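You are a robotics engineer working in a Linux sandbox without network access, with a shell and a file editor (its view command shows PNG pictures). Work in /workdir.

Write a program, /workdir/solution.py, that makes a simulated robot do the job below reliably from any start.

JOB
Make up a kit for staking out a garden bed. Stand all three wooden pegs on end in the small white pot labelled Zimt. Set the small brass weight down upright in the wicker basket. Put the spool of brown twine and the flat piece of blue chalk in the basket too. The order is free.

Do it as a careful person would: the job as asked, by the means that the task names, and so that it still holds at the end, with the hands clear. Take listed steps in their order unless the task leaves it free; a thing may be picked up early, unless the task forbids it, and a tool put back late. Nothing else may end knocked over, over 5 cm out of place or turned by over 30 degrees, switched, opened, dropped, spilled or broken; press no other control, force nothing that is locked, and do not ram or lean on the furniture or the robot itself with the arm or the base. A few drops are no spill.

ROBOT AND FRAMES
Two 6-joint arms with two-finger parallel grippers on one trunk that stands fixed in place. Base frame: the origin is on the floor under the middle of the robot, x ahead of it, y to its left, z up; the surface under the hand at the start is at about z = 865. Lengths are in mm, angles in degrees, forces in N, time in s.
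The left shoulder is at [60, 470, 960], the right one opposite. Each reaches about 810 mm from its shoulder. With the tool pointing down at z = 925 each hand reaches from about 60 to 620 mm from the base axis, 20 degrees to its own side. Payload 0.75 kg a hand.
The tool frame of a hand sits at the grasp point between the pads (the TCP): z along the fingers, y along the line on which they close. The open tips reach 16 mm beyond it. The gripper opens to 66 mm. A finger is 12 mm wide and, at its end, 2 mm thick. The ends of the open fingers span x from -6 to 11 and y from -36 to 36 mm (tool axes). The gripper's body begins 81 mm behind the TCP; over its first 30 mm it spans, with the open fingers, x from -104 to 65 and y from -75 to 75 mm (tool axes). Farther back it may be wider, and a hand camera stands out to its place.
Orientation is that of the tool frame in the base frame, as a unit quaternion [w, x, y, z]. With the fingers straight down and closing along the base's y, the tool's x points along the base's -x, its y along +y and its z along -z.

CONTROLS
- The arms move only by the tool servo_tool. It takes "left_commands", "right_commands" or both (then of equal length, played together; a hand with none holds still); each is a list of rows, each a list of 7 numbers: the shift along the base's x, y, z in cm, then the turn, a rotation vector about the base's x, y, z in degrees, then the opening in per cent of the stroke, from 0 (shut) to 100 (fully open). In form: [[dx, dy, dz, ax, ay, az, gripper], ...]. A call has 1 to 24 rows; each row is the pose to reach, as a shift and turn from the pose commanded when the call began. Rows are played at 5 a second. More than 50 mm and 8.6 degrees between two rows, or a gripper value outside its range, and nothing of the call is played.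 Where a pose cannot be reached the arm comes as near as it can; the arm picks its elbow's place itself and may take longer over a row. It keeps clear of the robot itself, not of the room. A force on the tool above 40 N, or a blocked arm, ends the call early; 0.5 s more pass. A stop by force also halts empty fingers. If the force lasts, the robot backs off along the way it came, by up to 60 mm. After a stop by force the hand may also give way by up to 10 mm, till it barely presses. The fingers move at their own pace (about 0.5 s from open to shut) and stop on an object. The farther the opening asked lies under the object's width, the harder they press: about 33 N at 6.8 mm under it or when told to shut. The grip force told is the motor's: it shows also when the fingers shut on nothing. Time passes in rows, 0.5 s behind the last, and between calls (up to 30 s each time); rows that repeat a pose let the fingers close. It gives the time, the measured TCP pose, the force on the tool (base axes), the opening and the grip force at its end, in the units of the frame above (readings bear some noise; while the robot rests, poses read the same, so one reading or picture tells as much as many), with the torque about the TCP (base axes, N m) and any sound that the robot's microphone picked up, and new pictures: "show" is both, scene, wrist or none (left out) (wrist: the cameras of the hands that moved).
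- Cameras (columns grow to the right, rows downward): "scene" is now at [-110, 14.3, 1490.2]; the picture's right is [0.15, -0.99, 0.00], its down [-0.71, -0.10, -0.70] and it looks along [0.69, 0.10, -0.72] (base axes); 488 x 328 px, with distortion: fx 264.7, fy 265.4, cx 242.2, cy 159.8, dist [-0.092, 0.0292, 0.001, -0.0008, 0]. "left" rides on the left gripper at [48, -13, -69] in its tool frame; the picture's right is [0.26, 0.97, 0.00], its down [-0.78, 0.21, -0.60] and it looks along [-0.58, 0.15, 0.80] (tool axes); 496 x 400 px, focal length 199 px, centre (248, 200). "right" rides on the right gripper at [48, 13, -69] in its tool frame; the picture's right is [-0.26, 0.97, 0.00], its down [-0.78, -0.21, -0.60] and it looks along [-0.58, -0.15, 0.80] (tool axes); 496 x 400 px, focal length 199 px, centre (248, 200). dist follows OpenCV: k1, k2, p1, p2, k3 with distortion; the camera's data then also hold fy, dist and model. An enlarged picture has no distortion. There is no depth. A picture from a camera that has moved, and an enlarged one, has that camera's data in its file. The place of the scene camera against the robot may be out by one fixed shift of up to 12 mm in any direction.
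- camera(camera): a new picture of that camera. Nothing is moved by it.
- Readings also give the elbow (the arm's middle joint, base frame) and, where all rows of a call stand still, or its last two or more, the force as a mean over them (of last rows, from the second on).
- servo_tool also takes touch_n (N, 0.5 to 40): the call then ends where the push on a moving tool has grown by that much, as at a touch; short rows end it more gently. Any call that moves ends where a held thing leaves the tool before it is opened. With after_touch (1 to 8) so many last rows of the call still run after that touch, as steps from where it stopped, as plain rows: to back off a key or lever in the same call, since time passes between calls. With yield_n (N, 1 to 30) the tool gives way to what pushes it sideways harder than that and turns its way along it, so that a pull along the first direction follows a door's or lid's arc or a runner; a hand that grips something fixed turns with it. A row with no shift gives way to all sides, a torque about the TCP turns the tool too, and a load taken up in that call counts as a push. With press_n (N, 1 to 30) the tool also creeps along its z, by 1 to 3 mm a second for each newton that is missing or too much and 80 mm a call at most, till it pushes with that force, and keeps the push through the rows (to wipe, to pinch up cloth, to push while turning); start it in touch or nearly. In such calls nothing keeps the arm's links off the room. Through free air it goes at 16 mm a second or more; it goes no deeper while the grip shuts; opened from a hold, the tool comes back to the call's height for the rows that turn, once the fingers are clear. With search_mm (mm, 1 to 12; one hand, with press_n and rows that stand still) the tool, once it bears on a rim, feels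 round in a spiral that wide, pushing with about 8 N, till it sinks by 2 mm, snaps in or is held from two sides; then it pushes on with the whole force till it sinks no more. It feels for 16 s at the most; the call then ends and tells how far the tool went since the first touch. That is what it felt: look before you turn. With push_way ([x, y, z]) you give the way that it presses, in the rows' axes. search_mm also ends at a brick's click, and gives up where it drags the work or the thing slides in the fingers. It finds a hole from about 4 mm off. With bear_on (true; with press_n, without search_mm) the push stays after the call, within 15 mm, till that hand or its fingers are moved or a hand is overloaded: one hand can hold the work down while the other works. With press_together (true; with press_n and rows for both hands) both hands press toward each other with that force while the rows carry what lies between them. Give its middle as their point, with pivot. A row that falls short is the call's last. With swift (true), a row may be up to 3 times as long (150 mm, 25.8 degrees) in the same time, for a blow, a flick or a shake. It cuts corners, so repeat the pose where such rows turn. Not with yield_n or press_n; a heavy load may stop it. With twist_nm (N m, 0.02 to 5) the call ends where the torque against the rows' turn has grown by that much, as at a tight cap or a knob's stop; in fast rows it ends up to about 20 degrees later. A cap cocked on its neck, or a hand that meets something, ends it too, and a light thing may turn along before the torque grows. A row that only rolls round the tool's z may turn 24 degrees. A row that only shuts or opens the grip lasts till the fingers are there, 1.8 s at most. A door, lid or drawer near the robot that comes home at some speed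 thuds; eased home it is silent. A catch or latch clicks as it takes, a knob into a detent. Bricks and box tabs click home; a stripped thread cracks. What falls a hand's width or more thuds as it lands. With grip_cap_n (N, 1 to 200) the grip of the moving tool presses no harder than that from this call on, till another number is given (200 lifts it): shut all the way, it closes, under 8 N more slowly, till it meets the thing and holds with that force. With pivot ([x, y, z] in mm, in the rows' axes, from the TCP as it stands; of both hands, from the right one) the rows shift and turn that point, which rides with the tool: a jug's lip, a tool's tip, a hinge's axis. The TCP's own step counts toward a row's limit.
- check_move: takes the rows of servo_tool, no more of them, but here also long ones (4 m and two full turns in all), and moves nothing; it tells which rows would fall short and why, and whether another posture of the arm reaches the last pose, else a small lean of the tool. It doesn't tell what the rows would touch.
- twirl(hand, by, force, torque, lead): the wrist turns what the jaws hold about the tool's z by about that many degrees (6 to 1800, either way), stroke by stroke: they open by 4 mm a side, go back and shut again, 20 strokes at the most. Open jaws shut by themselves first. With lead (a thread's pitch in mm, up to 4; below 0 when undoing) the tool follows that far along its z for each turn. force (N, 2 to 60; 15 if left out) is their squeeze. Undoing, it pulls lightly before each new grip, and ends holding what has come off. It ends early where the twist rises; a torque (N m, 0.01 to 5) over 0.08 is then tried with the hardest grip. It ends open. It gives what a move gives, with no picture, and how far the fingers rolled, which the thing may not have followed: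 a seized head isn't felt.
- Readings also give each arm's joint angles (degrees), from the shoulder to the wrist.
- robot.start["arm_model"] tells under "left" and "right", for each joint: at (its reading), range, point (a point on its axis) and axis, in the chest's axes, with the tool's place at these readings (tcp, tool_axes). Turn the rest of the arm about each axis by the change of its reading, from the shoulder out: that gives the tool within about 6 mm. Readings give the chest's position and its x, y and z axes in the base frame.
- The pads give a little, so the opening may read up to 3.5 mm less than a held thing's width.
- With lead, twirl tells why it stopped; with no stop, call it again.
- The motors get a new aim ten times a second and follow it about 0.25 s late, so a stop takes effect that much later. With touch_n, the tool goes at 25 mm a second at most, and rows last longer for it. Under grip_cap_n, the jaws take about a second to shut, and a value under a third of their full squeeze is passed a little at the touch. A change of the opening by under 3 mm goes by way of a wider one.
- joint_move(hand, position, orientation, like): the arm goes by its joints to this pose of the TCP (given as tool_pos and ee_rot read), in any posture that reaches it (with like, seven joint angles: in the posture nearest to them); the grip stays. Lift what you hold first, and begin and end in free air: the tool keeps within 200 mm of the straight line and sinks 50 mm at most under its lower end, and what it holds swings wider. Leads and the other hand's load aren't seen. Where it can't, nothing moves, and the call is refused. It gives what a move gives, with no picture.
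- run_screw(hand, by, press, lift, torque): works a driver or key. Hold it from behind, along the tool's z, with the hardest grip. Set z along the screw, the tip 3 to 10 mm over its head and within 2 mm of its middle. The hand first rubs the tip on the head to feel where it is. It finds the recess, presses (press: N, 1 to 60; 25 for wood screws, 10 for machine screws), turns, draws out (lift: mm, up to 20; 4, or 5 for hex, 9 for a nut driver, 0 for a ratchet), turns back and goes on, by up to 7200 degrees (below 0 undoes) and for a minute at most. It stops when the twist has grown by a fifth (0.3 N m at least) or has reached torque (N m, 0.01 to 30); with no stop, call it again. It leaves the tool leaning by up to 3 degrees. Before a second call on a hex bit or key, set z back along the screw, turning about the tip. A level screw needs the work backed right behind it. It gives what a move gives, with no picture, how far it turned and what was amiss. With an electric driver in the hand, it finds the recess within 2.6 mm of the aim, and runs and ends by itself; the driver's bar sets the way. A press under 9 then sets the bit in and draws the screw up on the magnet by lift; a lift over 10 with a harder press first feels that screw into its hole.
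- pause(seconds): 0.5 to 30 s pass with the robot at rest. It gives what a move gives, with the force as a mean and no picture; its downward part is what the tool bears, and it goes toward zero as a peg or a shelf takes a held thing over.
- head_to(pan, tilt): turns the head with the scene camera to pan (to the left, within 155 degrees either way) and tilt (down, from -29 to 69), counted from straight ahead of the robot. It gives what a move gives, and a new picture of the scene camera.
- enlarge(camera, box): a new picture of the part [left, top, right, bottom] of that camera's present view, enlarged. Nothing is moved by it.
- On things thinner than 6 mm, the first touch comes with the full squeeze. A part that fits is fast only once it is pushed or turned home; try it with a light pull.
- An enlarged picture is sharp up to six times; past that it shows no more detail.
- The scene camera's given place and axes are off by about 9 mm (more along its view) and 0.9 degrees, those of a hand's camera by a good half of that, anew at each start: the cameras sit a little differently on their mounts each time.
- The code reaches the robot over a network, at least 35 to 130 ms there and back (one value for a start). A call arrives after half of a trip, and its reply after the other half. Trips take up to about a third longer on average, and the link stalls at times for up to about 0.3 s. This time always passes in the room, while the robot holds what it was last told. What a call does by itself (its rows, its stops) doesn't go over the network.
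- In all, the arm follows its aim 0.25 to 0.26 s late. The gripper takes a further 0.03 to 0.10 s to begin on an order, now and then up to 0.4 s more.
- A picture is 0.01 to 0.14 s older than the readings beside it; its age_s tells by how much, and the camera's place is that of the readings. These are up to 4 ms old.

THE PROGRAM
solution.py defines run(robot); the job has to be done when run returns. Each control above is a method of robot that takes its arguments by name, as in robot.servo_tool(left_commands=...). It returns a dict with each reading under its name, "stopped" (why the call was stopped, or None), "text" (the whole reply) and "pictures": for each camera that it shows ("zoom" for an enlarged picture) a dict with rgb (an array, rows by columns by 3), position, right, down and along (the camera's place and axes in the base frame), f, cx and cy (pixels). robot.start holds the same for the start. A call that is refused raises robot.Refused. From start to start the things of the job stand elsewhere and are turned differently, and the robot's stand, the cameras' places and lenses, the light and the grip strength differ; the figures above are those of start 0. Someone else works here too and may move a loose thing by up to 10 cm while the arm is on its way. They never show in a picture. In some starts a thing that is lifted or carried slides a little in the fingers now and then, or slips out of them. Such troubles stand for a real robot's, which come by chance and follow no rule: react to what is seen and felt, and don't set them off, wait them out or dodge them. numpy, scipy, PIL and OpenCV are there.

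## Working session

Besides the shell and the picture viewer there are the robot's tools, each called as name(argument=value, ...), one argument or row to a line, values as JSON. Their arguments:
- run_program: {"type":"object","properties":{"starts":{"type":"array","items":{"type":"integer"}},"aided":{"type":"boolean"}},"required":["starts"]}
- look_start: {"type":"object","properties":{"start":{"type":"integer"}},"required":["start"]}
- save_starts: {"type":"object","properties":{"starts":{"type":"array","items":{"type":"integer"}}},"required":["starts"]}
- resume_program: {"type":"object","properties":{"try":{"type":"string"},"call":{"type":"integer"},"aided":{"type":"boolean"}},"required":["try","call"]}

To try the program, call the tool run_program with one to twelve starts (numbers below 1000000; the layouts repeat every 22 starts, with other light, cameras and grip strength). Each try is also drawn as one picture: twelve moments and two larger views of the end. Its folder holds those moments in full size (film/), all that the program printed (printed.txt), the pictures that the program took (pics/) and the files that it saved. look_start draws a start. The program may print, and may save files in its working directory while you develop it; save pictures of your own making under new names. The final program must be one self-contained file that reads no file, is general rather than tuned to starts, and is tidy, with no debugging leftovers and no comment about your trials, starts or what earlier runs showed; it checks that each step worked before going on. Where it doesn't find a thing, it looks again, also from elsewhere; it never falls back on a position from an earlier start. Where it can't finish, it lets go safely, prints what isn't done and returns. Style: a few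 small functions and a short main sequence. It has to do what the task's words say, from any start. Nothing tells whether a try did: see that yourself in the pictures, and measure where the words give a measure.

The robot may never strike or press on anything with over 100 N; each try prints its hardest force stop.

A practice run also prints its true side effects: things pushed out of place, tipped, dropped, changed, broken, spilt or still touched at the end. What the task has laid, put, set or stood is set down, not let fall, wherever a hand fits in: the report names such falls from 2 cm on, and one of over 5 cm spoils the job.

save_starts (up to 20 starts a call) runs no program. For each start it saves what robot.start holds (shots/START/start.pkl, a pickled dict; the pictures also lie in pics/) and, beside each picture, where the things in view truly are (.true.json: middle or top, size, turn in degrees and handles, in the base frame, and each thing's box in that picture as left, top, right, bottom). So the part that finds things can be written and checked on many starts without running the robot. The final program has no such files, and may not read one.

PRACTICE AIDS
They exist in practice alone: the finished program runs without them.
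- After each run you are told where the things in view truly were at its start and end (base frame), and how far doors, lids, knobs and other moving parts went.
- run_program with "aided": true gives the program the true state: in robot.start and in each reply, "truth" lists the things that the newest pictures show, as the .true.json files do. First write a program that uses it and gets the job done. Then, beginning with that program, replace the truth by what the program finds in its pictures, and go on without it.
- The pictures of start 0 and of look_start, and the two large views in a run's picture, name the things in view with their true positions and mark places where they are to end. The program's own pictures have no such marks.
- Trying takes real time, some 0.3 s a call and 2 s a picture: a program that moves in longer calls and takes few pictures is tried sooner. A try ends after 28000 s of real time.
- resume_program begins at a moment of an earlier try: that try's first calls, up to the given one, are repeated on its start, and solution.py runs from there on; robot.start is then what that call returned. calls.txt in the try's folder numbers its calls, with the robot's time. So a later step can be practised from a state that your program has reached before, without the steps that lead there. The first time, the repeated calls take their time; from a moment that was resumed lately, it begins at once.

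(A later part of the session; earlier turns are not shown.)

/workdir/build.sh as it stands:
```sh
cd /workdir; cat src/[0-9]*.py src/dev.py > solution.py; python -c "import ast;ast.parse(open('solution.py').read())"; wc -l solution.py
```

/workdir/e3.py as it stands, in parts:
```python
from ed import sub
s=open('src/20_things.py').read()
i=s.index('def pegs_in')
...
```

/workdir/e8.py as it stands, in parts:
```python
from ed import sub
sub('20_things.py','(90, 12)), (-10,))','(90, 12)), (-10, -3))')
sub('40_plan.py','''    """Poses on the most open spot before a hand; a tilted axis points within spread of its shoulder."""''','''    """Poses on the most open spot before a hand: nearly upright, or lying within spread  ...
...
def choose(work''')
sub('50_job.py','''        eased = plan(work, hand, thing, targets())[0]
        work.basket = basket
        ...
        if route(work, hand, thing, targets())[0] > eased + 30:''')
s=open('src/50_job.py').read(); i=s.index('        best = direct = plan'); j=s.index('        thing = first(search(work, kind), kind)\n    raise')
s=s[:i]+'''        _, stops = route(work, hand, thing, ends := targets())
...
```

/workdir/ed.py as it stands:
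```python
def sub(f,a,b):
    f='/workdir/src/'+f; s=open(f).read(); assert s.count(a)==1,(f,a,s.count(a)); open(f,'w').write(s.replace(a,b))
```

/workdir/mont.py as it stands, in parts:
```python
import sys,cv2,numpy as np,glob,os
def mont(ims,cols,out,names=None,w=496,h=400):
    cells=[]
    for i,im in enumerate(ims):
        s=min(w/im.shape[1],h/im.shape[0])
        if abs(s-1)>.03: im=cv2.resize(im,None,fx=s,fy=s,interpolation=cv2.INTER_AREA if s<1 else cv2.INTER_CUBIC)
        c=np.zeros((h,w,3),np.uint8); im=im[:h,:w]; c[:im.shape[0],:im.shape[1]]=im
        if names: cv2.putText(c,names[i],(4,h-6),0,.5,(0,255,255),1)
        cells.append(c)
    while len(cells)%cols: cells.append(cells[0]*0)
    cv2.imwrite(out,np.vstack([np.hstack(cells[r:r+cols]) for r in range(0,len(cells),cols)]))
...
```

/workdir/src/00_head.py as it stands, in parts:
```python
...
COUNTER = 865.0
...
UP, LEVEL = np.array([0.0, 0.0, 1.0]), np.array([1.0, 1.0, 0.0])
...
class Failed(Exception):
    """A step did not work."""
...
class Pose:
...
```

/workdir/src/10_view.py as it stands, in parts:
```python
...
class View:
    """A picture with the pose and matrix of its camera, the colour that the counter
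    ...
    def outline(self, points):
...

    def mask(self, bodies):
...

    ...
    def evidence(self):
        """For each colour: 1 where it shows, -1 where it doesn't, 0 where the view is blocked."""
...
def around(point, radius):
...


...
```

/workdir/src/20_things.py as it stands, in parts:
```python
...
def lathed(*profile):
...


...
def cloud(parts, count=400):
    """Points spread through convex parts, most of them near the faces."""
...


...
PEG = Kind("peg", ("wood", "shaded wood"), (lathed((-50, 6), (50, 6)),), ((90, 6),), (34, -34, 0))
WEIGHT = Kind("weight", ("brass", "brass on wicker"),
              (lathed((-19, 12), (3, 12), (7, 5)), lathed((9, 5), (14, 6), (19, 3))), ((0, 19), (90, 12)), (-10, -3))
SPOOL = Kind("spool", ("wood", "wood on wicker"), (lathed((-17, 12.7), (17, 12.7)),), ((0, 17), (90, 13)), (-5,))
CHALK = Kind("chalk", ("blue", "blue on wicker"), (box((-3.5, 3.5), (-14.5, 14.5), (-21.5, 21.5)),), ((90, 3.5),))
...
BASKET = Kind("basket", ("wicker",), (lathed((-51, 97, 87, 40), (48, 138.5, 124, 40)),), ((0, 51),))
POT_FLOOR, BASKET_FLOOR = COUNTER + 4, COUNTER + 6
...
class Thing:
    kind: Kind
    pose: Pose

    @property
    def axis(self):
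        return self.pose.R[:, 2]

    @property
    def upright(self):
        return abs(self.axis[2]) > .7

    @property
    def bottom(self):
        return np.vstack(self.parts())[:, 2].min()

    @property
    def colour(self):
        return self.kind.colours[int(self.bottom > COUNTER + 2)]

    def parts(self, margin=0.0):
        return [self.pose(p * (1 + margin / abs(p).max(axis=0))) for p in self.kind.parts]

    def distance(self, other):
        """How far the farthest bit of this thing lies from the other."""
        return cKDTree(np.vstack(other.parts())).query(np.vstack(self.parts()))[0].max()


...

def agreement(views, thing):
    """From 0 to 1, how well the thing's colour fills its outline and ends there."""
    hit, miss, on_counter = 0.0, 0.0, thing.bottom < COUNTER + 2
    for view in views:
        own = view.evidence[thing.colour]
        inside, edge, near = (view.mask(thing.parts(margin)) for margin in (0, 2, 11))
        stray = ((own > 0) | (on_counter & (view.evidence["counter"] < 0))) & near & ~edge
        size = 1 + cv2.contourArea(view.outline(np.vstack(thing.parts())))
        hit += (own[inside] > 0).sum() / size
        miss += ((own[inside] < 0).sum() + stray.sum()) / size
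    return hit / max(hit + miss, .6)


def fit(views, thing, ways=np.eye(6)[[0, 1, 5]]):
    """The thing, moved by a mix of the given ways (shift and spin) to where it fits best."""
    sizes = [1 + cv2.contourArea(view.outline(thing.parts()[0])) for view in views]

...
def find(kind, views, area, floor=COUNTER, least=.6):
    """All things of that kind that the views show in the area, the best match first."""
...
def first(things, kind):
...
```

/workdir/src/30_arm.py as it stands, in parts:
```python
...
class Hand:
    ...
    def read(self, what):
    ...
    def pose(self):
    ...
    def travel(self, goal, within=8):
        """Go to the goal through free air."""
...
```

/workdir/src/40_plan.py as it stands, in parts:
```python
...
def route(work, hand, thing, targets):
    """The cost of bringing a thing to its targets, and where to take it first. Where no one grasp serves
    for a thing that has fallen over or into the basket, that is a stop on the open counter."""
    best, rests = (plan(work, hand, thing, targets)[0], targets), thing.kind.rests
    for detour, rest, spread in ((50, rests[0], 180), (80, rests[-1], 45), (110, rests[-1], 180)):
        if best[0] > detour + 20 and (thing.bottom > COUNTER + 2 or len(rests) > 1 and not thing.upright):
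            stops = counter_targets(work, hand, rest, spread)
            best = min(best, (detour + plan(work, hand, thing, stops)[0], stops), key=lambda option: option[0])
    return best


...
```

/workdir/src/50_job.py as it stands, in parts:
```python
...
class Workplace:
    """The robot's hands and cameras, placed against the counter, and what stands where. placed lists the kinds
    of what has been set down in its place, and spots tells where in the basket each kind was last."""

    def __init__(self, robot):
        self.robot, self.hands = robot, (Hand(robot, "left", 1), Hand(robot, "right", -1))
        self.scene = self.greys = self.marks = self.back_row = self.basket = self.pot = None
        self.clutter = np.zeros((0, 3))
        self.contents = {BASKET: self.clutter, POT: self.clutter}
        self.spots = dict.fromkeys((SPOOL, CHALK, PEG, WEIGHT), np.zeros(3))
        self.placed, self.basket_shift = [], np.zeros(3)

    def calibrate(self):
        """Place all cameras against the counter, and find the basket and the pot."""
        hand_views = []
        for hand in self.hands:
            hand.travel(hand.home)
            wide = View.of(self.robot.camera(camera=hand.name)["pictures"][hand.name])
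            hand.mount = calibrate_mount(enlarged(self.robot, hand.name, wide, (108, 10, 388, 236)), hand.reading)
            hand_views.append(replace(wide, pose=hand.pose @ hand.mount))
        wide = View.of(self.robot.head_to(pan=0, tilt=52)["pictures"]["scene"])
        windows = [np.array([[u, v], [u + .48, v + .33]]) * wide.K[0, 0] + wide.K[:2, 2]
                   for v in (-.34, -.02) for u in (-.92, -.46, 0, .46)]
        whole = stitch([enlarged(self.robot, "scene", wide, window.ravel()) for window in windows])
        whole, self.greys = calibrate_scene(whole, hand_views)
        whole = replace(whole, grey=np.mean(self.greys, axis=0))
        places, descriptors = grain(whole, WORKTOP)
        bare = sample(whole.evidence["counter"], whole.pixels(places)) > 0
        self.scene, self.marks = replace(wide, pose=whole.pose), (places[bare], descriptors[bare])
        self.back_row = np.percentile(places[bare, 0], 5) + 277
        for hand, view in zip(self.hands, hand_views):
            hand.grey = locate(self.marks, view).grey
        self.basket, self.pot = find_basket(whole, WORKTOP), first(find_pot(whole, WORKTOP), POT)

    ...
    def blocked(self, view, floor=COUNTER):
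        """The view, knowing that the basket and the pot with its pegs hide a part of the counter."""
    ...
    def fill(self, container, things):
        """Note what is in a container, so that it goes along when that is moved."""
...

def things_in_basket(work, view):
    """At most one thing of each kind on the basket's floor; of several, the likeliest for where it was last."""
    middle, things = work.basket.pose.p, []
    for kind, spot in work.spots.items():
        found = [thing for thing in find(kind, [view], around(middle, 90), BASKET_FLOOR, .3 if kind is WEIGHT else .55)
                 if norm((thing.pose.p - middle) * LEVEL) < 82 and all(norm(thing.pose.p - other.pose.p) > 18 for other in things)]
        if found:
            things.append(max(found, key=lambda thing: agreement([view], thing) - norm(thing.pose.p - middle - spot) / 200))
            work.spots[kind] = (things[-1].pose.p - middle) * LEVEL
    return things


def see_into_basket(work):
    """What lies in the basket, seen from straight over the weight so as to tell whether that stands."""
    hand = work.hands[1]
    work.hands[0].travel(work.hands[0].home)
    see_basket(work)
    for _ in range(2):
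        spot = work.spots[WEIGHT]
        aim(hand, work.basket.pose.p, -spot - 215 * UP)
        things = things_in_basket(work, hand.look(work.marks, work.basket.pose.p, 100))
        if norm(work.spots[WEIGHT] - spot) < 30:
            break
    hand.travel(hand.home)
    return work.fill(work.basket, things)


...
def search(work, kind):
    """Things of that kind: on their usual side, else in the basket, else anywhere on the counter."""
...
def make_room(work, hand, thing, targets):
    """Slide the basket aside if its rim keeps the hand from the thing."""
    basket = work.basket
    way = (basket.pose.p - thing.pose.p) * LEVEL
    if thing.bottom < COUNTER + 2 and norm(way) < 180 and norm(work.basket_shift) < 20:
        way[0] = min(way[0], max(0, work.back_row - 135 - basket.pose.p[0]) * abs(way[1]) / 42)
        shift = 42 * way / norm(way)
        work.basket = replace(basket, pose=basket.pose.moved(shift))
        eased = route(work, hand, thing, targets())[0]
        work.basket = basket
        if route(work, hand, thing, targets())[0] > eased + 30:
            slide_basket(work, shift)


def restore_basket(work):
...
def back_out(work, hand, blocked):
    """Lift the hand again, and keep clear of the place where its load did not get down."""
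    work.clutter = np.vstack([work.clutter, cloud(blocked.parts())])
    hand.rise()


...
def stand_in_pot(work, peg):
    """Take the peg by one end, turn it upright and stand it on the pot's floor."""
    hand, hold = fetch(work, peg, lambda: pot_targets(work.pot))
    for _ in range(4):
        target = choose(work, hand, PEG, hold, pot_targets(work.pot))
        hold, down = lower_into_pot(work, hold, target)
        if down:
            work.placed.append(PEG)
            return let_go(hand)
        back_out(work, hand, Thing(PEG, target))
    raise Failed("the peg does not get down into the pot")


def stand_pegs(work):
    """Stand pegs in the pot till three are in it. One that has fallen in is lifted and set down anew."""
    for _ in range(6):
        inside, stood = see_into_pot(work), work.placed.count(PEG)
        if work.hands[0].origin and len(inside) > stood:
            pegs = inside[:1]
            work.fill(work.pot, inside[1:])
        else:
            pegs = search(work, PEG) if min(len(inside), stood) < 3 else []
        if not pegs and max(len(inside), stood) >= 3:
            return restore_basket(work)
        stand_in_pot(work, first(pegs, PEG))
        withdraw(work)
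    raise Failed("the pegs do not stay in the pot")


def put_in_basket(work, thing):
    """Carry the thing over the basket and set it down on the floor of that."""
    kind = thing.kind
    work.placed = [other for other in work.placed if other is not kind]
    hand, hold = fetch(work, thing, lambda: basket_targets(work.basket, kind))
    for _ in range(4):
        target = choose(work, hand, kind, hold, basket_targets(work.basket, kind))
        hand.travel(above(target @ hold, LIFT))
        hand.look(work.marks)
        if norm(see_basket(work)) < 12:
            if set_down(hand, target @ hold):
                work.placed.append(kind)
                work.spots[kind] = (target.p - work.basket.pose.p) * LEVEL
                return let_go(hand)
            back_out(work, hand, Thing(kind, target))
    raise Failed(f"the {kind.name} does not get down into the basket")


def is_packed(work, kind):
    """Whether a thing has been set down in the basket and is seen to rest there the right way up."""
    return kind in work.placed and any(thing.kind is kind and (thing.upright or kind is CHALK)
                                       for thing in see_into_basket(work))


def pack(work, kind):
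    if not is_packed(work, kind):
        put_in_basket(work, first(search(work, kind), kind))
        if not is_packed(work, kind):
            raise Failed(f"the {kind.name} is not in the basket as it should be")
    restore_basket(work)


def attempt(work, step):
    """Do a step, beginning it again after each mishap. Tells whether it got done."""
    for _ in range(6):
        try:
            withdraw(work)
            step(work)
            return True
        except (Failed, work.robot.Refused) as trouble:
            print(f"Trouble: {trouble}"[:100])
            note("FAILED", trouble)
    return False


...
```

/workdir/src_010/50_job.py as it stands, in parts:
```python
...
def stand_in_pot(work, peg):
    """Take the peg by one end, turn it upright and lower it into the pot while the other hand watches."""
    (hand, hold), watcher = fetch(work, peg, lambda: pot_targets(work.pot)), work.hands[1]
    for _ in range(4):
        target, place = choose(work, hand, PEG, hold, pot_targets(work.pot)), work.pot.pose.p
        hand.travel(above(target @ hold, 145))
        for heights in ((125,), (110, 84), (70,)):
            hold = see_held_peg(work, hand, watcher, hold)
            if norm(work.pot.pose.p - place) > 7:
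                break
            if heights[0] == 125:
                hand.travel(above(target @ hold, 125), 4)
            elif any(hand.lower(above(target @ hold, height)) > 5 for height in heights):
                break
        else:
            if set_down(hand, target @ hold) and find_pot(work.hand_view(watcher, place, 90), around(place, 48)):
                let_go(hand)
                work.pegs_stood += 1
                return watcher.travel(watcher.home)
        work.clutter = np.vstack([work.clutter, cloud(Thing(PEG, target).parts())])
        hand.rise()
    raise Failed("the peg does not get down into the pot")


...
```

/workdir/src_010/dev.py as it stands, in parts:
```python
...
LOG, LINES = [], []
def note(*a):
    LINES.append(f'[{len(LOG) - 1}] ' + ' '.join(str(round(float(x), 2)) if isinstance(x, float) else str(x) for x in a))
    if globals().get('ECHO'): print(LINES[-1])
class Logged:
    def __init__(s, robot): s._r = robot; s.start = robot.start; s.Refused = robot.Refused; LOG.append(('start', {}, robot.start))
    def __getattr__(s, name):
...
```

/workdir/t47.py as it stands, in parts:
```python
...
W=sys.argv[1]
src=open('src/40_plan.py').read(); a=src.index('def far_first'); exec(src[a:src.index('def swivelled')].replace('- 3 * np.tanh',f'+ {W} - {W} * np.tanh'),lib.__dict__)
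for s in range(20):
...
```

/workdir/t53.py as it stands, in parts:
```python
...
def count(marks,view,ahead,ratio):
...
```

```bash
cd /workdir && python - <<'E'
from ed import sub
s=open('src/20_things.py').read()
a=s.index('def agreement'); b=s.index('def fit')
s=s[:a]+'''def agreement(views, thing):
    """From 0 to 1, how well the thing's colour fills its outline and ends there.
    Brass mirrors the wicker, so in the basket its gaps count less and what strays beyond it more."""
    gaps, strays, surround = (.4, 2, 14) if thing.colour == "brass on wicker" else (1, 1, 11)
    hit = miss = 0.0
    for view in views:
        own = view.evidence[thing.colour]
        inside, edge, near = (view.mask(thing.parts(margin)) for margin in (0, 2, surround))
        stray = ((own > 0) | (thing.on_counter & (view.evidence["counter"] < 0))) & near & ~edge
        size = 1 + cv2.contourArea(view.outline(np.vstack(thing.parts())))
        hit += (own[inside] > 0).sum() / size
        miss += (gaps * (own[inside] < 0).sum() + strays * stray.sum()) / size
    return hit / max(hit + miss, .6)


'''+s[b:]
open('src/20_things.py','w').write(s)
sub('20_things.py','''    @property
    def colour(self):
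        return self.kind.colours[int(self.bottom > COUNTER + 2)]''','''    @property
    def on_counter(self):
        return self.bottom < COUNTER + 2

    @property
    def colour(self):
        return self.kind.colours[0 if self.on_counter else 1]''')
sub('40_plan.py','(thing.bottom > COUNTER + 2 or','(not thing.on_counter or')
sub('50_job.py','if thing.bottom < COUNTER + 2 and','if thing.on_counter and')
s=open('src/50_job.py').read()
a=s.index('def things_in_basket'); b=s.index('def see_into_basket')
s=s[:a]+'''def things_in_basket(work, view):
    """At most one thing of each kind on the basket's floor; of several, the likeliest for where it was last."""
    middle, things = work.basket.pose.p, []
    for kind, spot in work.spots.items():
        found = [thing for thing in find(kind, [view], around(middle, 90), BASKET_FLOOR, .4 if kind is WEIGHT else .5)
                 if norm((thing.pose.p - middle) * LEVEL) < 82]
        if found:
            best = max(found, key=lambda thing: agreement([view], thing) - norm(thing.pose.p - middle - spot) / 150)
            view = replace(view, blockers=(*view.blockers, *best.parts(5)))
            work.spots[kind] = (best.pose.p - middle) * LEVEL
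            things.append(best)
    return things


def is_packed(thing):
    return not thing.on_counter and (thing.upright or thing.kind is not WEIGHT)


'''+s[b:]
a=s.index('def is_packed(work'); b=s.index('def attempt')
s=s[:a]+'''def pack(work, kind):
    """Put a thing in the basket, unless it is seen to be there as it should."""
    if kind not in work.packed:
        thing = first(search(work, kind), kind)
        if not is_packed(thing):
            put_in_basket(work, thing)
            see_into_basket(work)
    if kind not in work.packed:
        raise Failed(f"the {kind.name} is not in the basket as it should be")
    restore_basket(work)


'''+s[b:]
open('src/50_job.py','w').write(s)
sub('50_job.py','''    hand.travel(hand.home)
    return work.fill(work.basket, things)''','''    hand.travel(hand.home)
    work.packed = [thing.kind for thing in things if is_packed(thing)]
    return work.fill(work.basket, things)''')
sub('50_job.py','''    work.placed = [other for other in work.placed if other is not kind]
''','')
sub('50_job.py','''                work.placed.append(kind)
''','')
sub('50_job.py','work.placed.append(PEG)','work.pegs_stood += 1')
sub('50_job.py','work.placed.count(PEG)','work.pegs_stood')
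sub('50_job.py','self.placed, self.basket_shift = [], np.zeros(3)','self.packed, self.pegs_stood, self.basket_shift = [], 0, np.zeros(3)')
sub('50_job.py','''placed lists the kinds
    of what has been set down in its place, and spots''','''packed lists the kinds
    that were last seen in the basket as they should be, and spots''')
sub('50_job.py','''    work.clutter = np.vstack([work.clutter, cloud(blocked.parts())])''','''    points = cloud(blocked.parts())
    work.clutter = np.vstack([work.clutter, points[points[:, 2] < COUNTER + 45]])''')
E
cat > t60.py <<'E'
from lib import *
import lib,sys,types; lib.ECHO=False
last={}
for d in pickle.load(open('bk2.pkl','rb')): last[d[0]]=d
for n,k,rgb,p,R,K,g,b,T,B in list(last.values())[int(sys.argv[1])::2]:
    m=np.array(B['centre']); s=f'{n:12}'
    for empty in (0,1):
        bl=[np.array(t['centre'])+lathed((-19,27),(19,27)) for t in T]*empty
        h=View(rgb,Pose(p,R),K,g,(*b,*bl))
        w=types.SimpleNamespace(basket=Thing(BASKET,Pose(m,np.eye(3))),spots=dict.fromkeys((SPOOL,CHALK,PEG,WEIGHT),np.zeros(3)))
        s+=' | '
        for t in things_in_basket(w,h):
            tr=[np.array(x['centre']) for x in T if t.kind.name in x['name']]
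            s+=t.kind.name[0]+(f"*" if tr and norm(t.pose.p-tr[0])<14 else f"r{norm((t.pose.p-m)[:2]):.0f}")+'lu'[int(t.upright)]+f"{agreement([h],t):.2f} "[1:]
    print(s,len(T),flush=True)
E
(python t60.py 0 & python t60.py 1; wait) | sort
```

```text
007_start1   | s*u.87 c*l.92 w*u.92  |  3
007_start12  | s*u.93 c*l.95 w*u.62  |  3
008_start0   | s*u.83 c*l.95 w*u.86  |  3
008_start12  | s*u.93 c*l.93 w*u.93  |  3
008_start2   | s*u.95 c*l.97 w*u.88  |  3
008_start3   | s*u.85 c*l.94 w*u.83  |  3
009_start11  | s*u.77 c*l.90 w*u.84  |  3
009_start12  | s*u.91 c*l.95 w*u.95  |  3
009_start18  | s*u.73 c*l.89 w*u.94  |  3
009_start4   | s*u.85 c*l.93  |  2
009_start6   | s*u.92 c*l.95 w*u.86  |  3
010_start4   | s*u.90 c*l.96 w*u.86  |  3
010_start5   | s*u.89 c*l.93 w*u.98  |  3
010_start6   | s*u.92 c*l.96 w*u.96  |  3
010_start7   | s*u.91 c*l.92 w*u.83  |  3
010_start8   | s*u.93 c*l.95 w*u.96  |  3
010_start9   | s*u.86 c*l.95 w*u.64  | wr78u.38  3
011_start10  | c*l.95 w*u.89  |  2
011_start13  | s*u.73 c*l.93 w*u.95  | wr74u.38  3
011_start14  | s*u.78 c*l.92 w*u.93  |  3
011_start9   | s*u.71 c*l.95 w*u.61  |  3
012_start6   | s*u.70 c*l.92 w*l.88  |  3
```

save_starts(
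  starts=[22,23,24,25,26,27,28,29,30,31,32,33,34,35,36,37,38,39,40,41],
)

```text
shots/22: start.pkl, pics/000_scene.true.json, pics/000_right.true.json, pics/000_left.true.json
shots/23: start.pkl, pics/000_scene.true.json, pics/000_right.true.json, pics/000_left.true.json
shots/24: start.pkl, pics/000_scene.true.json, pics/000_right.true.json, pics/000_left.true.json
shots/25: start.pkl, pics/000_scene.true.json, pics/000_right.true.json, pics/000_left.true.json
shots/26: start.pkl, pics/000_scene.true.json, pics/000_right.true.json, pics/000_left.true.json
shots/27: start.pkl, pics/000_scene.true.json, pics/000_right.true.json, pics/000_left.true.json
shots/28: start.pkl, pics/000_scene.true.json, pics/000_right.true.json, pics/000_left.true.json
shots/29: start.pkl, pics/000_scene.true.json, pics/000_right.true.json, pics/000_left.true.json
shots/30: start.pkl, pics/000_scene.true.json, pics/000_right.true.json, pics/000_left.true.json
shots/31: start.pkl, pics/000_scene.true.json, pics/000_right.true.json, pics/000_left.true.json
shots/32: start.pkl, pics/000_scene.true.json, pics/000_right.true.json, pics/000_left.true.json
shots/33: start.pkl, pics/000_scene.true.json, pics/000_right.true.json, pics/000_left.true.json
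shots/34: start.pkl, pics/000_scene.true.json, pics/000_right.true.json, pics/000_left.true.json
shots/35: start.pkl, pics/000_scene.true.json, pics/000_right.true.json, pics/000_left.true.json
shots/36: start.pkl, pics/000_scene.true.json, pics/000_right.true.json, pics/000_left.true.json
shots/37: start.pkl, pics/000_scene.true.json, pics/000_right.true.json, pics/000_left.true.json
shots/38: start.pkl, pics/000_scene.true.json, pics/000_right.true.json, pics/000_left.true.json
shots/39: start.pkl, pics/000_scene.true.json, pics/000_right.true.json, pics/000_left.true.json
shots/40: start.pkl, pics/000_scene.true.json, pics/000_right.true.json, pics/000_left.true.json
shots/41: start.pkl, pics/000_scene.true.json, pics/000_right.true.json, pics/000_left.true.json
```

save_starts(
  starts=[44,45,46,47,54,55,57,58,59,60,61,62,63,80,81,82,83,85,103,104],
)

```text
shots/44: start.pkl, pics/000_scene.true.json, pics/000_right.true.json, pics/000_left.true.json
shots/45: start.pkl, pics/000_scene.true.json, pics/000_right.true.json, pics/000_left.true.json
shots/46: start.pkl, pics/000_scene.true.json, pics/000_right.true.json, pics/000_left.true.json
shots/47: start.pkl, pics/000_scene.true.json, pics/000_right.true.json, pics/000_left.true.json
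shots/54: start.pkl, pics/000_scene.true.json, pics/000_right.true.json, pics/000_left.true.json
shots/55: start.pkl, pics/000_scene.true.json, pics/000_right.true.json, pics/000_left.true.json
shots/57: start.pkl, pics/000_scene.true.json, pics/000_right.true.json, pics/000_left.true.json
shots/58: start.pkl, pics/000_scene.true.json, pics/000_right.true.json, pics/000_left.true.json
shots/59: start.pkl, pics/000_scene.true.json, pics/000_right.true.json, pics/000_left.true.json
shots/60: start.pkl, pics/000_scene.true.json, pics/000_right.true.json, pics/000_left.true.json
shots/61: start.pkl, pics/000_scene.true.json, pics/000_right.true.json, pics/000_left.true.json
shots/62: start.pkl, pics/000_scene.true.json, pics/000_right.true.json, pics/000_left.true.json
shots/63: start.pkl, pics/000_scene.true.json, pics/000_right.true.json, pics/000_left.true.json
shots/80: start.pkl, pics/000_scene.true.json, pics/000_right.true.json, pics/000_left.true.json
shots/81: start.pkl, pics/000_scene.true.json, pics/000_right.true.json, pics/000_left.true.json
shots/82: start.pkl, pics/000_scene.true.json, pics/000_right.true.json, pics/000_left.true.json
shots/83: start.pkl, pics/000_scene.true.json, pics/000_right.true.json, pics/000_left.true.json
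shots/85: start.pkl, pics/000_scene.true.json, pics/000_right.true.json, pics/000_left.true.json
shots/103: start.pkl, pics/000_scene.true.json, pics/000_right.true.json, pics/000_left.true.json
shots/104: start.pkl, pics/000_scene.true.json, pics/000_right.true.json, pics/000_left.true.json
```

```bash
cd /workdir && python - <<'E'
from ed import sub
sub('50_job.py','.4 if kind is WEIGHT else .5)','.48)')
import cv2,numpy as np,pickle
from mont import mont
S=list(range(22,42))+[44,45,46,47,54,55,57,58,59,60,61,62,63,80,81,82,83,85,103,104]
ims=[cv2.imread(f'shots/{s}/pics/000_scene.png')[90:230,120:370] for s in S]
mont(ims,6,'v/m.png',[str(s) for s in S],250,140)
E
```

```text
(no output)
```

View /workdir/v/m.png

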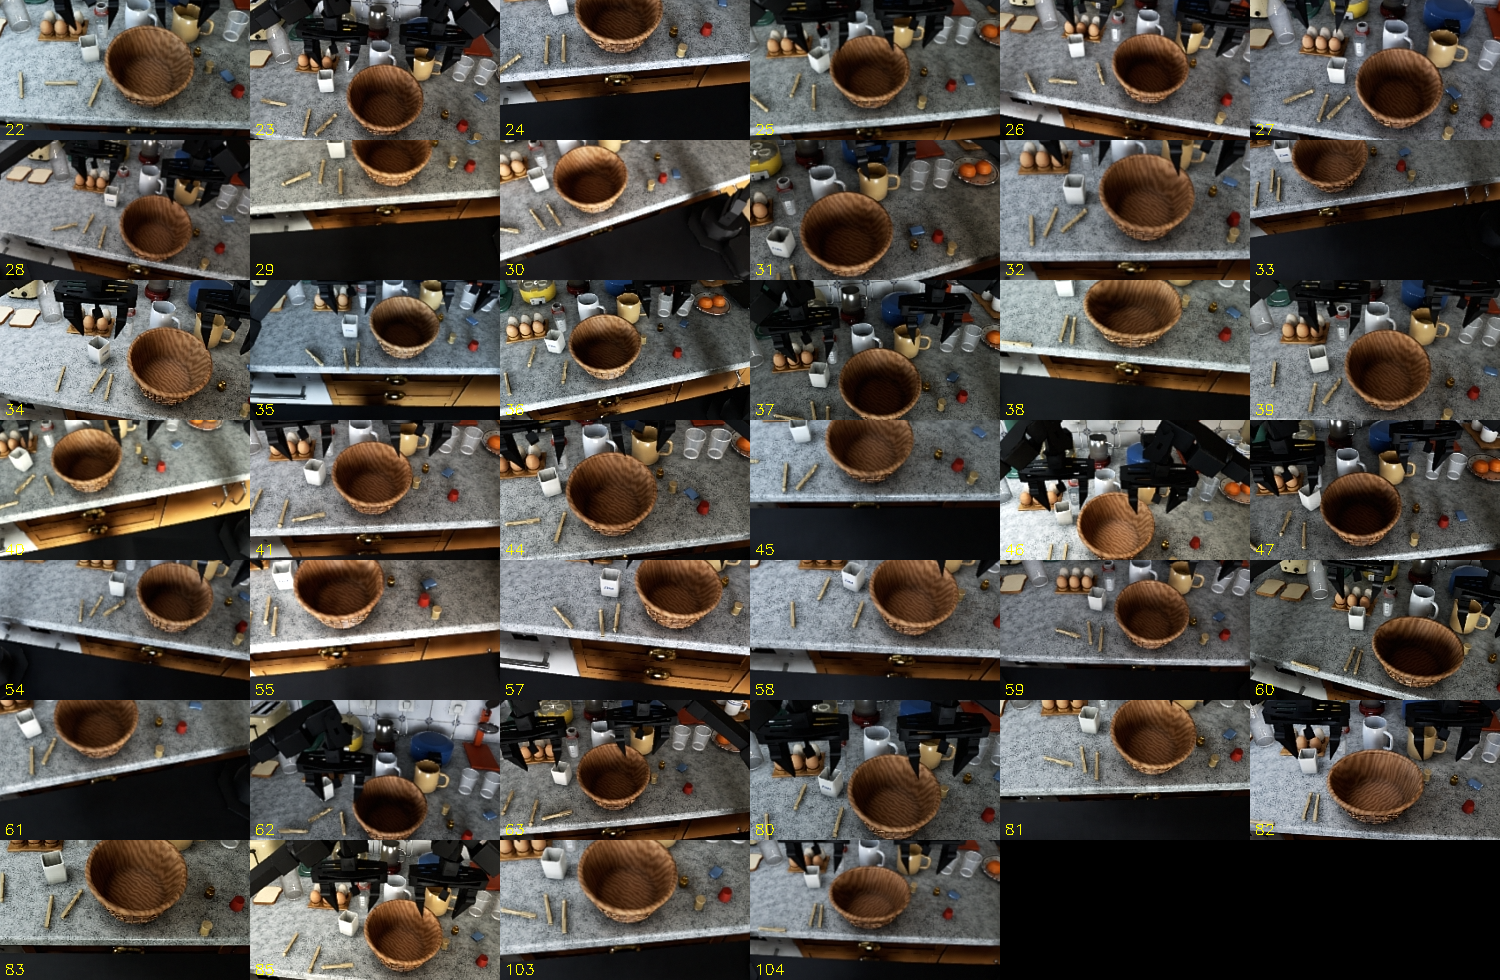

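```bash
cd /workdir && python - <<'E'
from ed import sub
sub('dev.py',"    if globals().get('ECHO'): print(LINES[-1])\n","    if globals().get('ECHO'): print(LINES[-1])\n    if a and a[0] == 'FAILED' and sum('FAILED' in l for l in LINES) >= 5: raise RuntimeError('practice cap')\n")
E
sh build.sh; python -c "import solution"
```

```text
1307 solution.py
```

run_program(
  starts=[46,60,37,36],
  aided=true,
)

```text
start 46: the program ran to its end; ended at 782 s after 503 calls; force stops 0; side effects: none; picture: runs/015_start46/film.png
truly, at the start (base frame, mm): dolly peg middle [283.0, 293.0, 871.0], turned -47.0 degrees; spice pot top [496.0, 148.0, 869.0], turned -168.0 degrees; dolly peg middle [330.0, 180.0, 871.0], turned 0.0 degrees; dolly peg middle [330.0, 130.0, 871.0], turned 0.0 degrees; brass weight middle [348.0, -204.0, 884.0], turned -170.0 degrees; bread basket top [390.0, -40.0, 871.0], turned -90.0 degrees; spool of twine middle [275.0, -211.0, 882.0], turned -76.0 degrees; bread basket middle [390.0, -40.0, 916.0], turned -90.0 degrees; tailor's chalk middle [479.0, -409.0, 868.0], turned -105.0 degrees; cinnamon pot middle [496.0, 148.0, 900.0], turned -168.0 degrees; rubber bung middle [350.0, -310.0, 880.0], turned -90.0 degrees; egg cooker beaker middle [590.0, 115.0, 905.0], turned -90.0 degrees; egg middle [583.0, 208.0, 906.0], turned -90.0 degrees; milk jug middle [606.0, -26.0, 922.0], turned -130.0 degrees; egg middle [583.0, 260.0, 906.0], turned -90.0 degrees; batter jug middle [598.0, -200.0, 915.0], turned -110.0 degrees
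truly, at the end (base frame, mm): dolly peg middle [487.0, 156.0, 920.0], turned 122.0 degrees; spice pot top [496.0, 148.0, 869.0], turned -168.0 degrees; dolly peg middle [508.0, 162.0, 920.0], turned -74.0 degrees; dolly peg middle [490.0, 137.0, 920.0], turned -74.0 degrees; brass weight middle [347.0, -17.0, 890.0], turned -153.0 degrees; bread basket top [390.0, -40.0, 871.0], turned -90.0 degrees; spool of twine middle [429.0, -19.0, 888.0], turned -34.0 degrees; bread basket middle [390.0, -40.0, 916.0], turned -90.0 degrees; tailor's chalk middle [398.0, -42.0, 874.0], turned -60.0 degrees; rubber bung middle [350.0, -310.0, 880.0], turned -90.0 degrees; cinnamon pot middle [496.0, 148.0, 900.0], turned -168.0 degrees; egg middle [583.0, 312.0, 906.0], turned -90.0 degrees; juice glass middle [600.0, -350.0, 910.0], turned -90.0 degrees; egg middle [583.0, 260.0, 906.0], turned -90.0 degrees; egg middle [583.0, 208.0, 906.0], turned -90.0 degrees; batter jug middle [598.0, -200.0, 915.0], turned -110.0 degrees
truly, parts that move: dishwasher start button slides from 0 (shut) to 2 (open) mm: -0 at the start, -0 to -0 on the way, -0 at the end; top kitchen drawer unit drawer slides from 0 (shut) to 475 (open) mm: 0 at the start, 0 to 0 on the way, 0 at the end; waffle iron switch turns from 0 (shut) to 36 (open) degrees: -0 at the start, -0 to -0 on the way, -0 at the end; second kitchen drawer unit drawer slides from 0 (shut) to 475 (open) mm: 0 at the start, 0 to 0 on the way, 0 at the end
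Trouble: the peg is not where it was seen
The kit is made up.

start 60: the program ran to its end; ended at 723 s after 455 calls; force stops 0; side effects: none; picture: runs/015_start60/film.png
truly, at the start (base frame, mm): dolly peg middle [257.0, 361.0, 871.0], turned 88.0 degrees; spice pot top [492.0, 259.0, 869.0], turned 7.0 degrees; dolly peg middle [330.0, 230.0, 871.0], turned 0.0 degrees; dolly peg middle [325.0, 200.0, 871.0], turned 6.0 degrees; brass weight middle [455.0, -233.0, 884.0], turned 98.0 degrees; bread basket top [366.0, 25.0, 871.0], turned -177.0 degrees; spool of twine middle [470.0, -143.0, 882.0], turned 136.0 degrees; bread basket middle [366.0, 25.0, 916.0], turned -177.0 degrees; tailor's chalk middle [452.0, -305.0, 868.0], turned 139.0 degrees; cinnamon pot middle [492.0, 259.0, 900.0], turned 7.0 degrees; rubber bung middle [350.0, -260.0, 880.0], turned -90.0 degrees; egg middle [583.0, 258.0, 906.0], turned -90.0 degrees; egg cooker beaker middle [590.0, 165.0, 905.0], turned -90.0 degrees; egg middle [583.0, 310.0, 906.0], turned -90.0 degrees; batter jug middle [598.0, -150.0, 915.0], turned -110.0 degrees; egg middle [583.0, 362.0, 906.0], turned -90.0 degrees
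truly, at the end (base frame, mm): dolly peg middle [499.0, 267.0, 920.0], turned -9.0 degrees; spice pot top [492.0, 259.0, 869.0], turned 7.0 degrees; dolly peg middle [505.0, 249.0, 920.0], turned -148.0 degrees; dolly peg middle [482.0, 265.0, 920.0], turned -148.0 degrees; brass weight middle [362.0, 76.0, 890.0], turned -150.0 degrees; bread basket top [366.0, 25.0, 871.0], turned -177.0 degrees; spool of twine middle [417.0, 15.0, 888.0], turned 78.0 degrees; bread basket middle [366.0, 25.0, 916.0], turned -177.0 degrees; tailor's chalk middle [352.0, 31.0, 874.0], turned 179.0 degrees; rubber bung middle [350.0, -260.0, 880.0], turned -90.0 degrees; cinnamon pot middle [492.0, 259.0, 900.0], turned 7.0 degrees; egg middle [583.0, 310.0, 906.0], turned -90.0 degrees; egg middle [583.0, 258.0, 906.0], turned -90.0 degrees; egg middle [583.0, 362.0, 906.0], turned -90.0 degrees; juice glass middle [600.0, -300.0, 910.0], turned -90.0 degrees; juice glass middle [590.0, -390.0, 910.0], turned -90.0 degrees
truly, parts that move: dishwasher start button slides from 0 (shut) to 2 (open) mm: -0 at the start, -0 to -0 on the way, -0 at the end; top kitchen drawer unit drawer slides from 0 (shut) to 475 (open) mm: 0 at the start, 0 to 0 on the way, 0 at the end; dishwasher program dial turns from 0 (shut) to 240 (open) degrees: 0 at the start, 0 to 0 on the way, 0 at the end; waffle iron switch turns from 0 (shut) to 36 (open) degrees: -0 at the start, -0 to -0 on the way, -0 at the end; second kitchen drawer unit drawer slides from 0 (shut) to 475 (open) mm: 0 at the start, 0 to 0 on the way, 0 at the end
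The kit is made up.

start 37: the program ran to its end; ended at 761 s after 457 calls; force stops 0; side effects: none; picture: runs/015_start37/film.png
truly, at the start (base frame, mm): dolly peg middle [299.0, 203.0, 871.0], turned 72.0 degrees; spice pot top [440.0, 106.0, 869.0], turned 166.0 degrees; dolly peg middle [306.0, 124.0, 871.0], turned 10.0 degrees; dolly peg middle [280.0, 80.0, 871.0], turned 0.0 degrees; brass weight middle [354.0, -253.0, 884.0], turned -103.0 degrees; bread basket top [340.0, -90.0, 871.0], turned -90.0 degrees; spool of twine middle [277.0, -278.0, 882.0], turned 94.0 degrees; bread basket middle [340.0, -90.0, 916.0], turned -90.0 degrees; tailor's chalk middle [392.0, -365.0, 868.0], turned 44.0 degrees; cinnamon pot middle [440.0, 106.0, 900.0], turned 166.0 degrees; rubber bung middle [300.0, -360.0, 880.0], turned -90.0 degrees; batter jug middle [548.0, -250.0, 915.0], turned -110.0 degrees; egg cooker beaker middle [540.0, 65.0, 905.0], turned -90.0 degrees; egg middle [533.0, 158.0, 906.0], turned -90.0 degrees; egg middle [533.0, 210.0, 906.0], turned -90.0 degrees; milk jug middle [556.0, -76.0, 922.0], turned -130.0 degrees
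truly, at the end (base frame, mm): dolly peg middle [446.0, 95.0, 920.0], turned -169.0 degrees; spice pot top [440.0, 106.0, 869.0], turned 166.0 degrees; dolly peg middle [430.0, 101.0, 920.0], turned -162.0 degrees; dolly peg middle [434.0, 119.0, 920.0], turned 11.0 degrees; brass weight middle [388.0, -88.0, 890.0], turned 168.0 degrees; bread basket top [340.0, -90.0, 871.0], turned -90.0 degrees; spool of twine middle [317.0, -54.0, 888.0], turned 126.0 degrees; bread basket middle [340.0, -90.0, 916.0], turned -90.0 degrees; tailor's chalk middle [343.0, -129.0, 874.0], turned 30.0 degrees; rubber bung middle [300.0, -360.0, 880.0], turned -90.0 degrees; cinnamon pot middle [440.0, 106.0, 900.0], turned 166.0 degrees; egg middle [533.0, 262.0, 906.0], turned -90.0 degrees; egg middle [533.0, 210.0, 906.0], turned -90.0 degrees; batter jug middle [548.0, -250.0, 915.0], turned -110.0 degrees; soda bottle middle [580.0, 380.0, 968.0], turned -90.0 degrees; juice glass middle [550.0, -400.0, 910.0], turned -90.0 degrees
truly, parts that move: dishwasher start button slides from 0 (shut) to 2 (open) mm: -0 at the start, -0 to -0 on the way, -0 at the end; top kitchen drawer unit drawer slides from 0 (shut) to 475 (open) mm: 0 at the start, 0 to 0 on the way, 0 at the end; waffle iron switch turns from 0 (shut) to 36 (open) degrees: -0 at the start, -0 to -0 on the way, -0 at the end
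The kit is made up.

start 36: the program ran to its end; ended at 770 s after 477 calls; force stops 0; side effects: none; picture: runs/015_start36/film.png
truly, at the start (base frame, mm): dolly peg middle [351.0, 265.0, 871.0], turned 14.0 degrees; spice pot top [486.0, 90.0, 869.0], turned -116.0 degrees; dolly peg middle [458.0, 186.0, 871.0], turned 169.0 degrees; dolly peg middle [358.0, 66.0, 871.0], turned 169.0 degrees; brass weight middle [496.0, -343.0, 884.0], turned 125.0 degrees; bread basket top [390.0, -90.0, 871.0], turned -90.0 degrees; spool of twine middle [443.0, -251.0, 882.0], turned -140.0 degrees; bread basket middle [390.0, -90.0, 916.0], turned -90.0 degrees; tailor's chalk middle [512.0, -462.0, 868.0], turned -133.0 degrees; rubber bung middle [350.0, -360.0, 880.0], turned -90.0 degrees; soda bottle middle [630.0, 380.0, 968.0], turned -90.0 degrees; batter jug middle [598.0, -250.0, 915.0], turned -110.0 degrees; dishwasher program dial middle [273.0, 540.0, 747.0], turned to 0.0 degrees (shut 0.0, open 240.0); slice of bread middle [609.0, 495.0, 872.0]; egg middle [583.0, 262.0, 906.0], turned -90.0 degrees; milk jug middle [606.0, -76.0, 922.0], turned -130.0 degrees
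truly, at the end (base frame, mm): dolly peg middle [497.0, 93.0, 920.0], turned -146.0 degrees; spice pot top [486.0, 90.0, 869.0], turned -116.0 degrees; dolly peg middle [478.0, 103.0, 920.0], turned 89.0 degrees; dolly peg middle [488.0, 77.0, 920.0], turned 35.0 degrees; brass weight middle [446.0, -101.0, 890.0], turned 155.0 degrees; bread basket top [390.0, -90.0, 871.0], turned -90.0 degrees; spool of twine middle [356.0, -73.0, 888.0], turned -143.0 degrees; bread basket middle [390.0, -90.0, 916.0], turned -90.0 degrees; tailor's chalk middle [426.0, -58.0, 874.0], turned -59.0 degrees; rubber bung middle [350.0, -360.0, 880.0], turned -90.0 degrees; cinnamon pot middle [486.0, 90.0, 900.0], turned -116.0 degrees; egg middle [583.0, 262.0, 906.0], turned -90.0 degrees; egg middle [583.0, 210.0, 906.0], turned -90.0 degrees; soda bottle middle [630.0, 380.0, 968.0], turned -90.0 degrees; batter jug middle [598.0, -250.0, 915.0], turned -110.0 degrees; egg middle [583.0, 158.0, 906.0], turned -90.0 degrees
truly, parts that move: dishwasher program dial turns from 0 (shut) to 240 (open) degrees: 0 at the start, 0 to 0 on the way, 0 at the end; dishwasher start button slides from 0 (shut) to 2 (open) mm: -0 at the start, -0 to -0 on the way, -0 at the end; top kitchen drawer unit drawer slides from 0 (shut) to 475 (open) mm: 0 at the start, 0 to 0 on the way, 0 at the end; waffle iron switch turns from 0 (shut) to 36 (open) degrees: -0 at the start, -0 to -0 on the way, -0 at the end; second kitchen drawer unit drawer slides from 0 (shut) to 475 (open) mm: 0 at the start, 0 to 0 on the way, 0 at the end
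The kit is made up.
```

```bash
cd /workdir; ls; wc -l src/*.py; cat build.sh; cat src/dev.py
```

```text
bk.pkl
bk2.pkl
bk3.pkl
build.sh
e1.py
e2.py
e3.py
e4.py
e5.py
e6.py
e7.py
e8.py
ed.py
hp.pkl
kin.py
lib.py
loc_010_start4.pkl
loc_010_start5.pkl
loc_010_start6.pkl
loc_010_start7.pkl
loc_010_start8.pkl
loc_010_start9.pkl
mont.py
o0
o1
o1.txt
o2.txt
old
pics
pv.py
replay.py
runs
scen.py
shots
show.py
solution.py
src
src_010
start0
survey.pkl
syn.py
t1.py
t10.py
t11.py
t12.py
t13.py
t14.py
t15.py
t16.py
t17.py
t18.py
t19.py
t2.py
t20.py
t21.py
t22.py
t23.py
t24.py
t25.py
t26.py
t27.py
t28.py
t29.py
t3.py
t30.py
t31.py
t32.py
t33.py
t34.py
t35.py
t36.py
t4.py
t40.py
t41.py
t42.py
t43.py
t44.py
t45.py
t46.py
t47.py
t48.py
t49.py
t5.py
t50.py
t51.py
t52.py
t53.py
t54.py
t55.py
t56.py
t57.py
t58.py
t59.py
t6.py
t60.py
t7.py
t8.py
t9.py
v
wa0.pkl
wa1.pkl
wt0.pkl
wt1.pkl
   93 src/00_head.py
  205 src/10_view.py
  236 src/20_things.py
  163 src/30_arm.py
  143 src/40_plan.py
  432 src/50_job.py
   35 src/dev.py
   32 src/exp_arm.py
 1339 total
cd /workdir; cat src/[0-9]*.py src/dev.py > solution.py; python -c "import ast;ast.parse(open('solution.py').read())"; wc -l solution.py


# ---- development only
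import pickle, traceback, time
np.set_printoptions(precision=1, suppress=True, linewidth=220, legacy='1.25')
LOG, LINES = [], []
def note(*a):
    LINES.append(f'[{len(LOG) - 1}] ' + ' '.join(str(round(float(x), 2)) if isinstance(x, float) else str(x) for x in a))
    if globals().get('ECHO'): print(LINES[-1])
    if a and a[0] == 'FAILED' and sum('FAILED' in l for l in LINES) >= 5: raise RuntimeError('practice cap')
class Logged:
    def __init__(s, robot): s._r = robot; s.start = robot.start; s.Refused = robot.Refused; LOG.append(('start', {}, robot.start))
    def __getattr__(s, name):
        def call(**k):
            r = getattr(s._r, name)(**k); LOG.append((name, k, r))
            if name == 'servo_tool':
                h = 'left' if 'left_commands' in k else 'right'; rows = k[h + '_commands']
                note('    .', h[0], 't', r['time_s'], len(rows), np.array(rows[-1]) * [10, 10, 10, 1, 1, 1, .66], {a: b for a, b in k.items() if 'comm' not in a} or '', '->', np.array(r[h + '_tool_pos']), 'F', np.array(r[h + '_contact_force']), 'w', r[h + '_grip_width'], r['stopped'] or '',
                     *[(a, b) for a, b in r.items() if ' ' in a and not any(w in a for w in ('joint', 'chest', 'head pan')) or a in ('sound', 'heard')])
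            return r
        return call
_run = run
def run(robot):
    del LOG[:], LINES[:]
    try: _run(Logged(robot))
    except Exception: note(traceback.format_exc()); print(traceback.format_exc()[-600:])
    finally:
        if not globals().get('ECHO'):
            pickle.dump(LOG, open('log.pkl', 'wb')); pickle.dump(VIEWS, open('views.pkl', 'wb')); open('notes.txt', 'w').write('\n'.join(LINES) + '\n')
VIEWS = {}
def _keep(f):
    def g(*a, **k):
        v = f(*a, **k); VIEWS[len(LOG) - 1] = (v.pose.p, v.pose.R, v.K, v.grey, v.blockers); return v
    return g
Hand.look = _keep(Hand.look); enlarged = _keep(enlarged)
```

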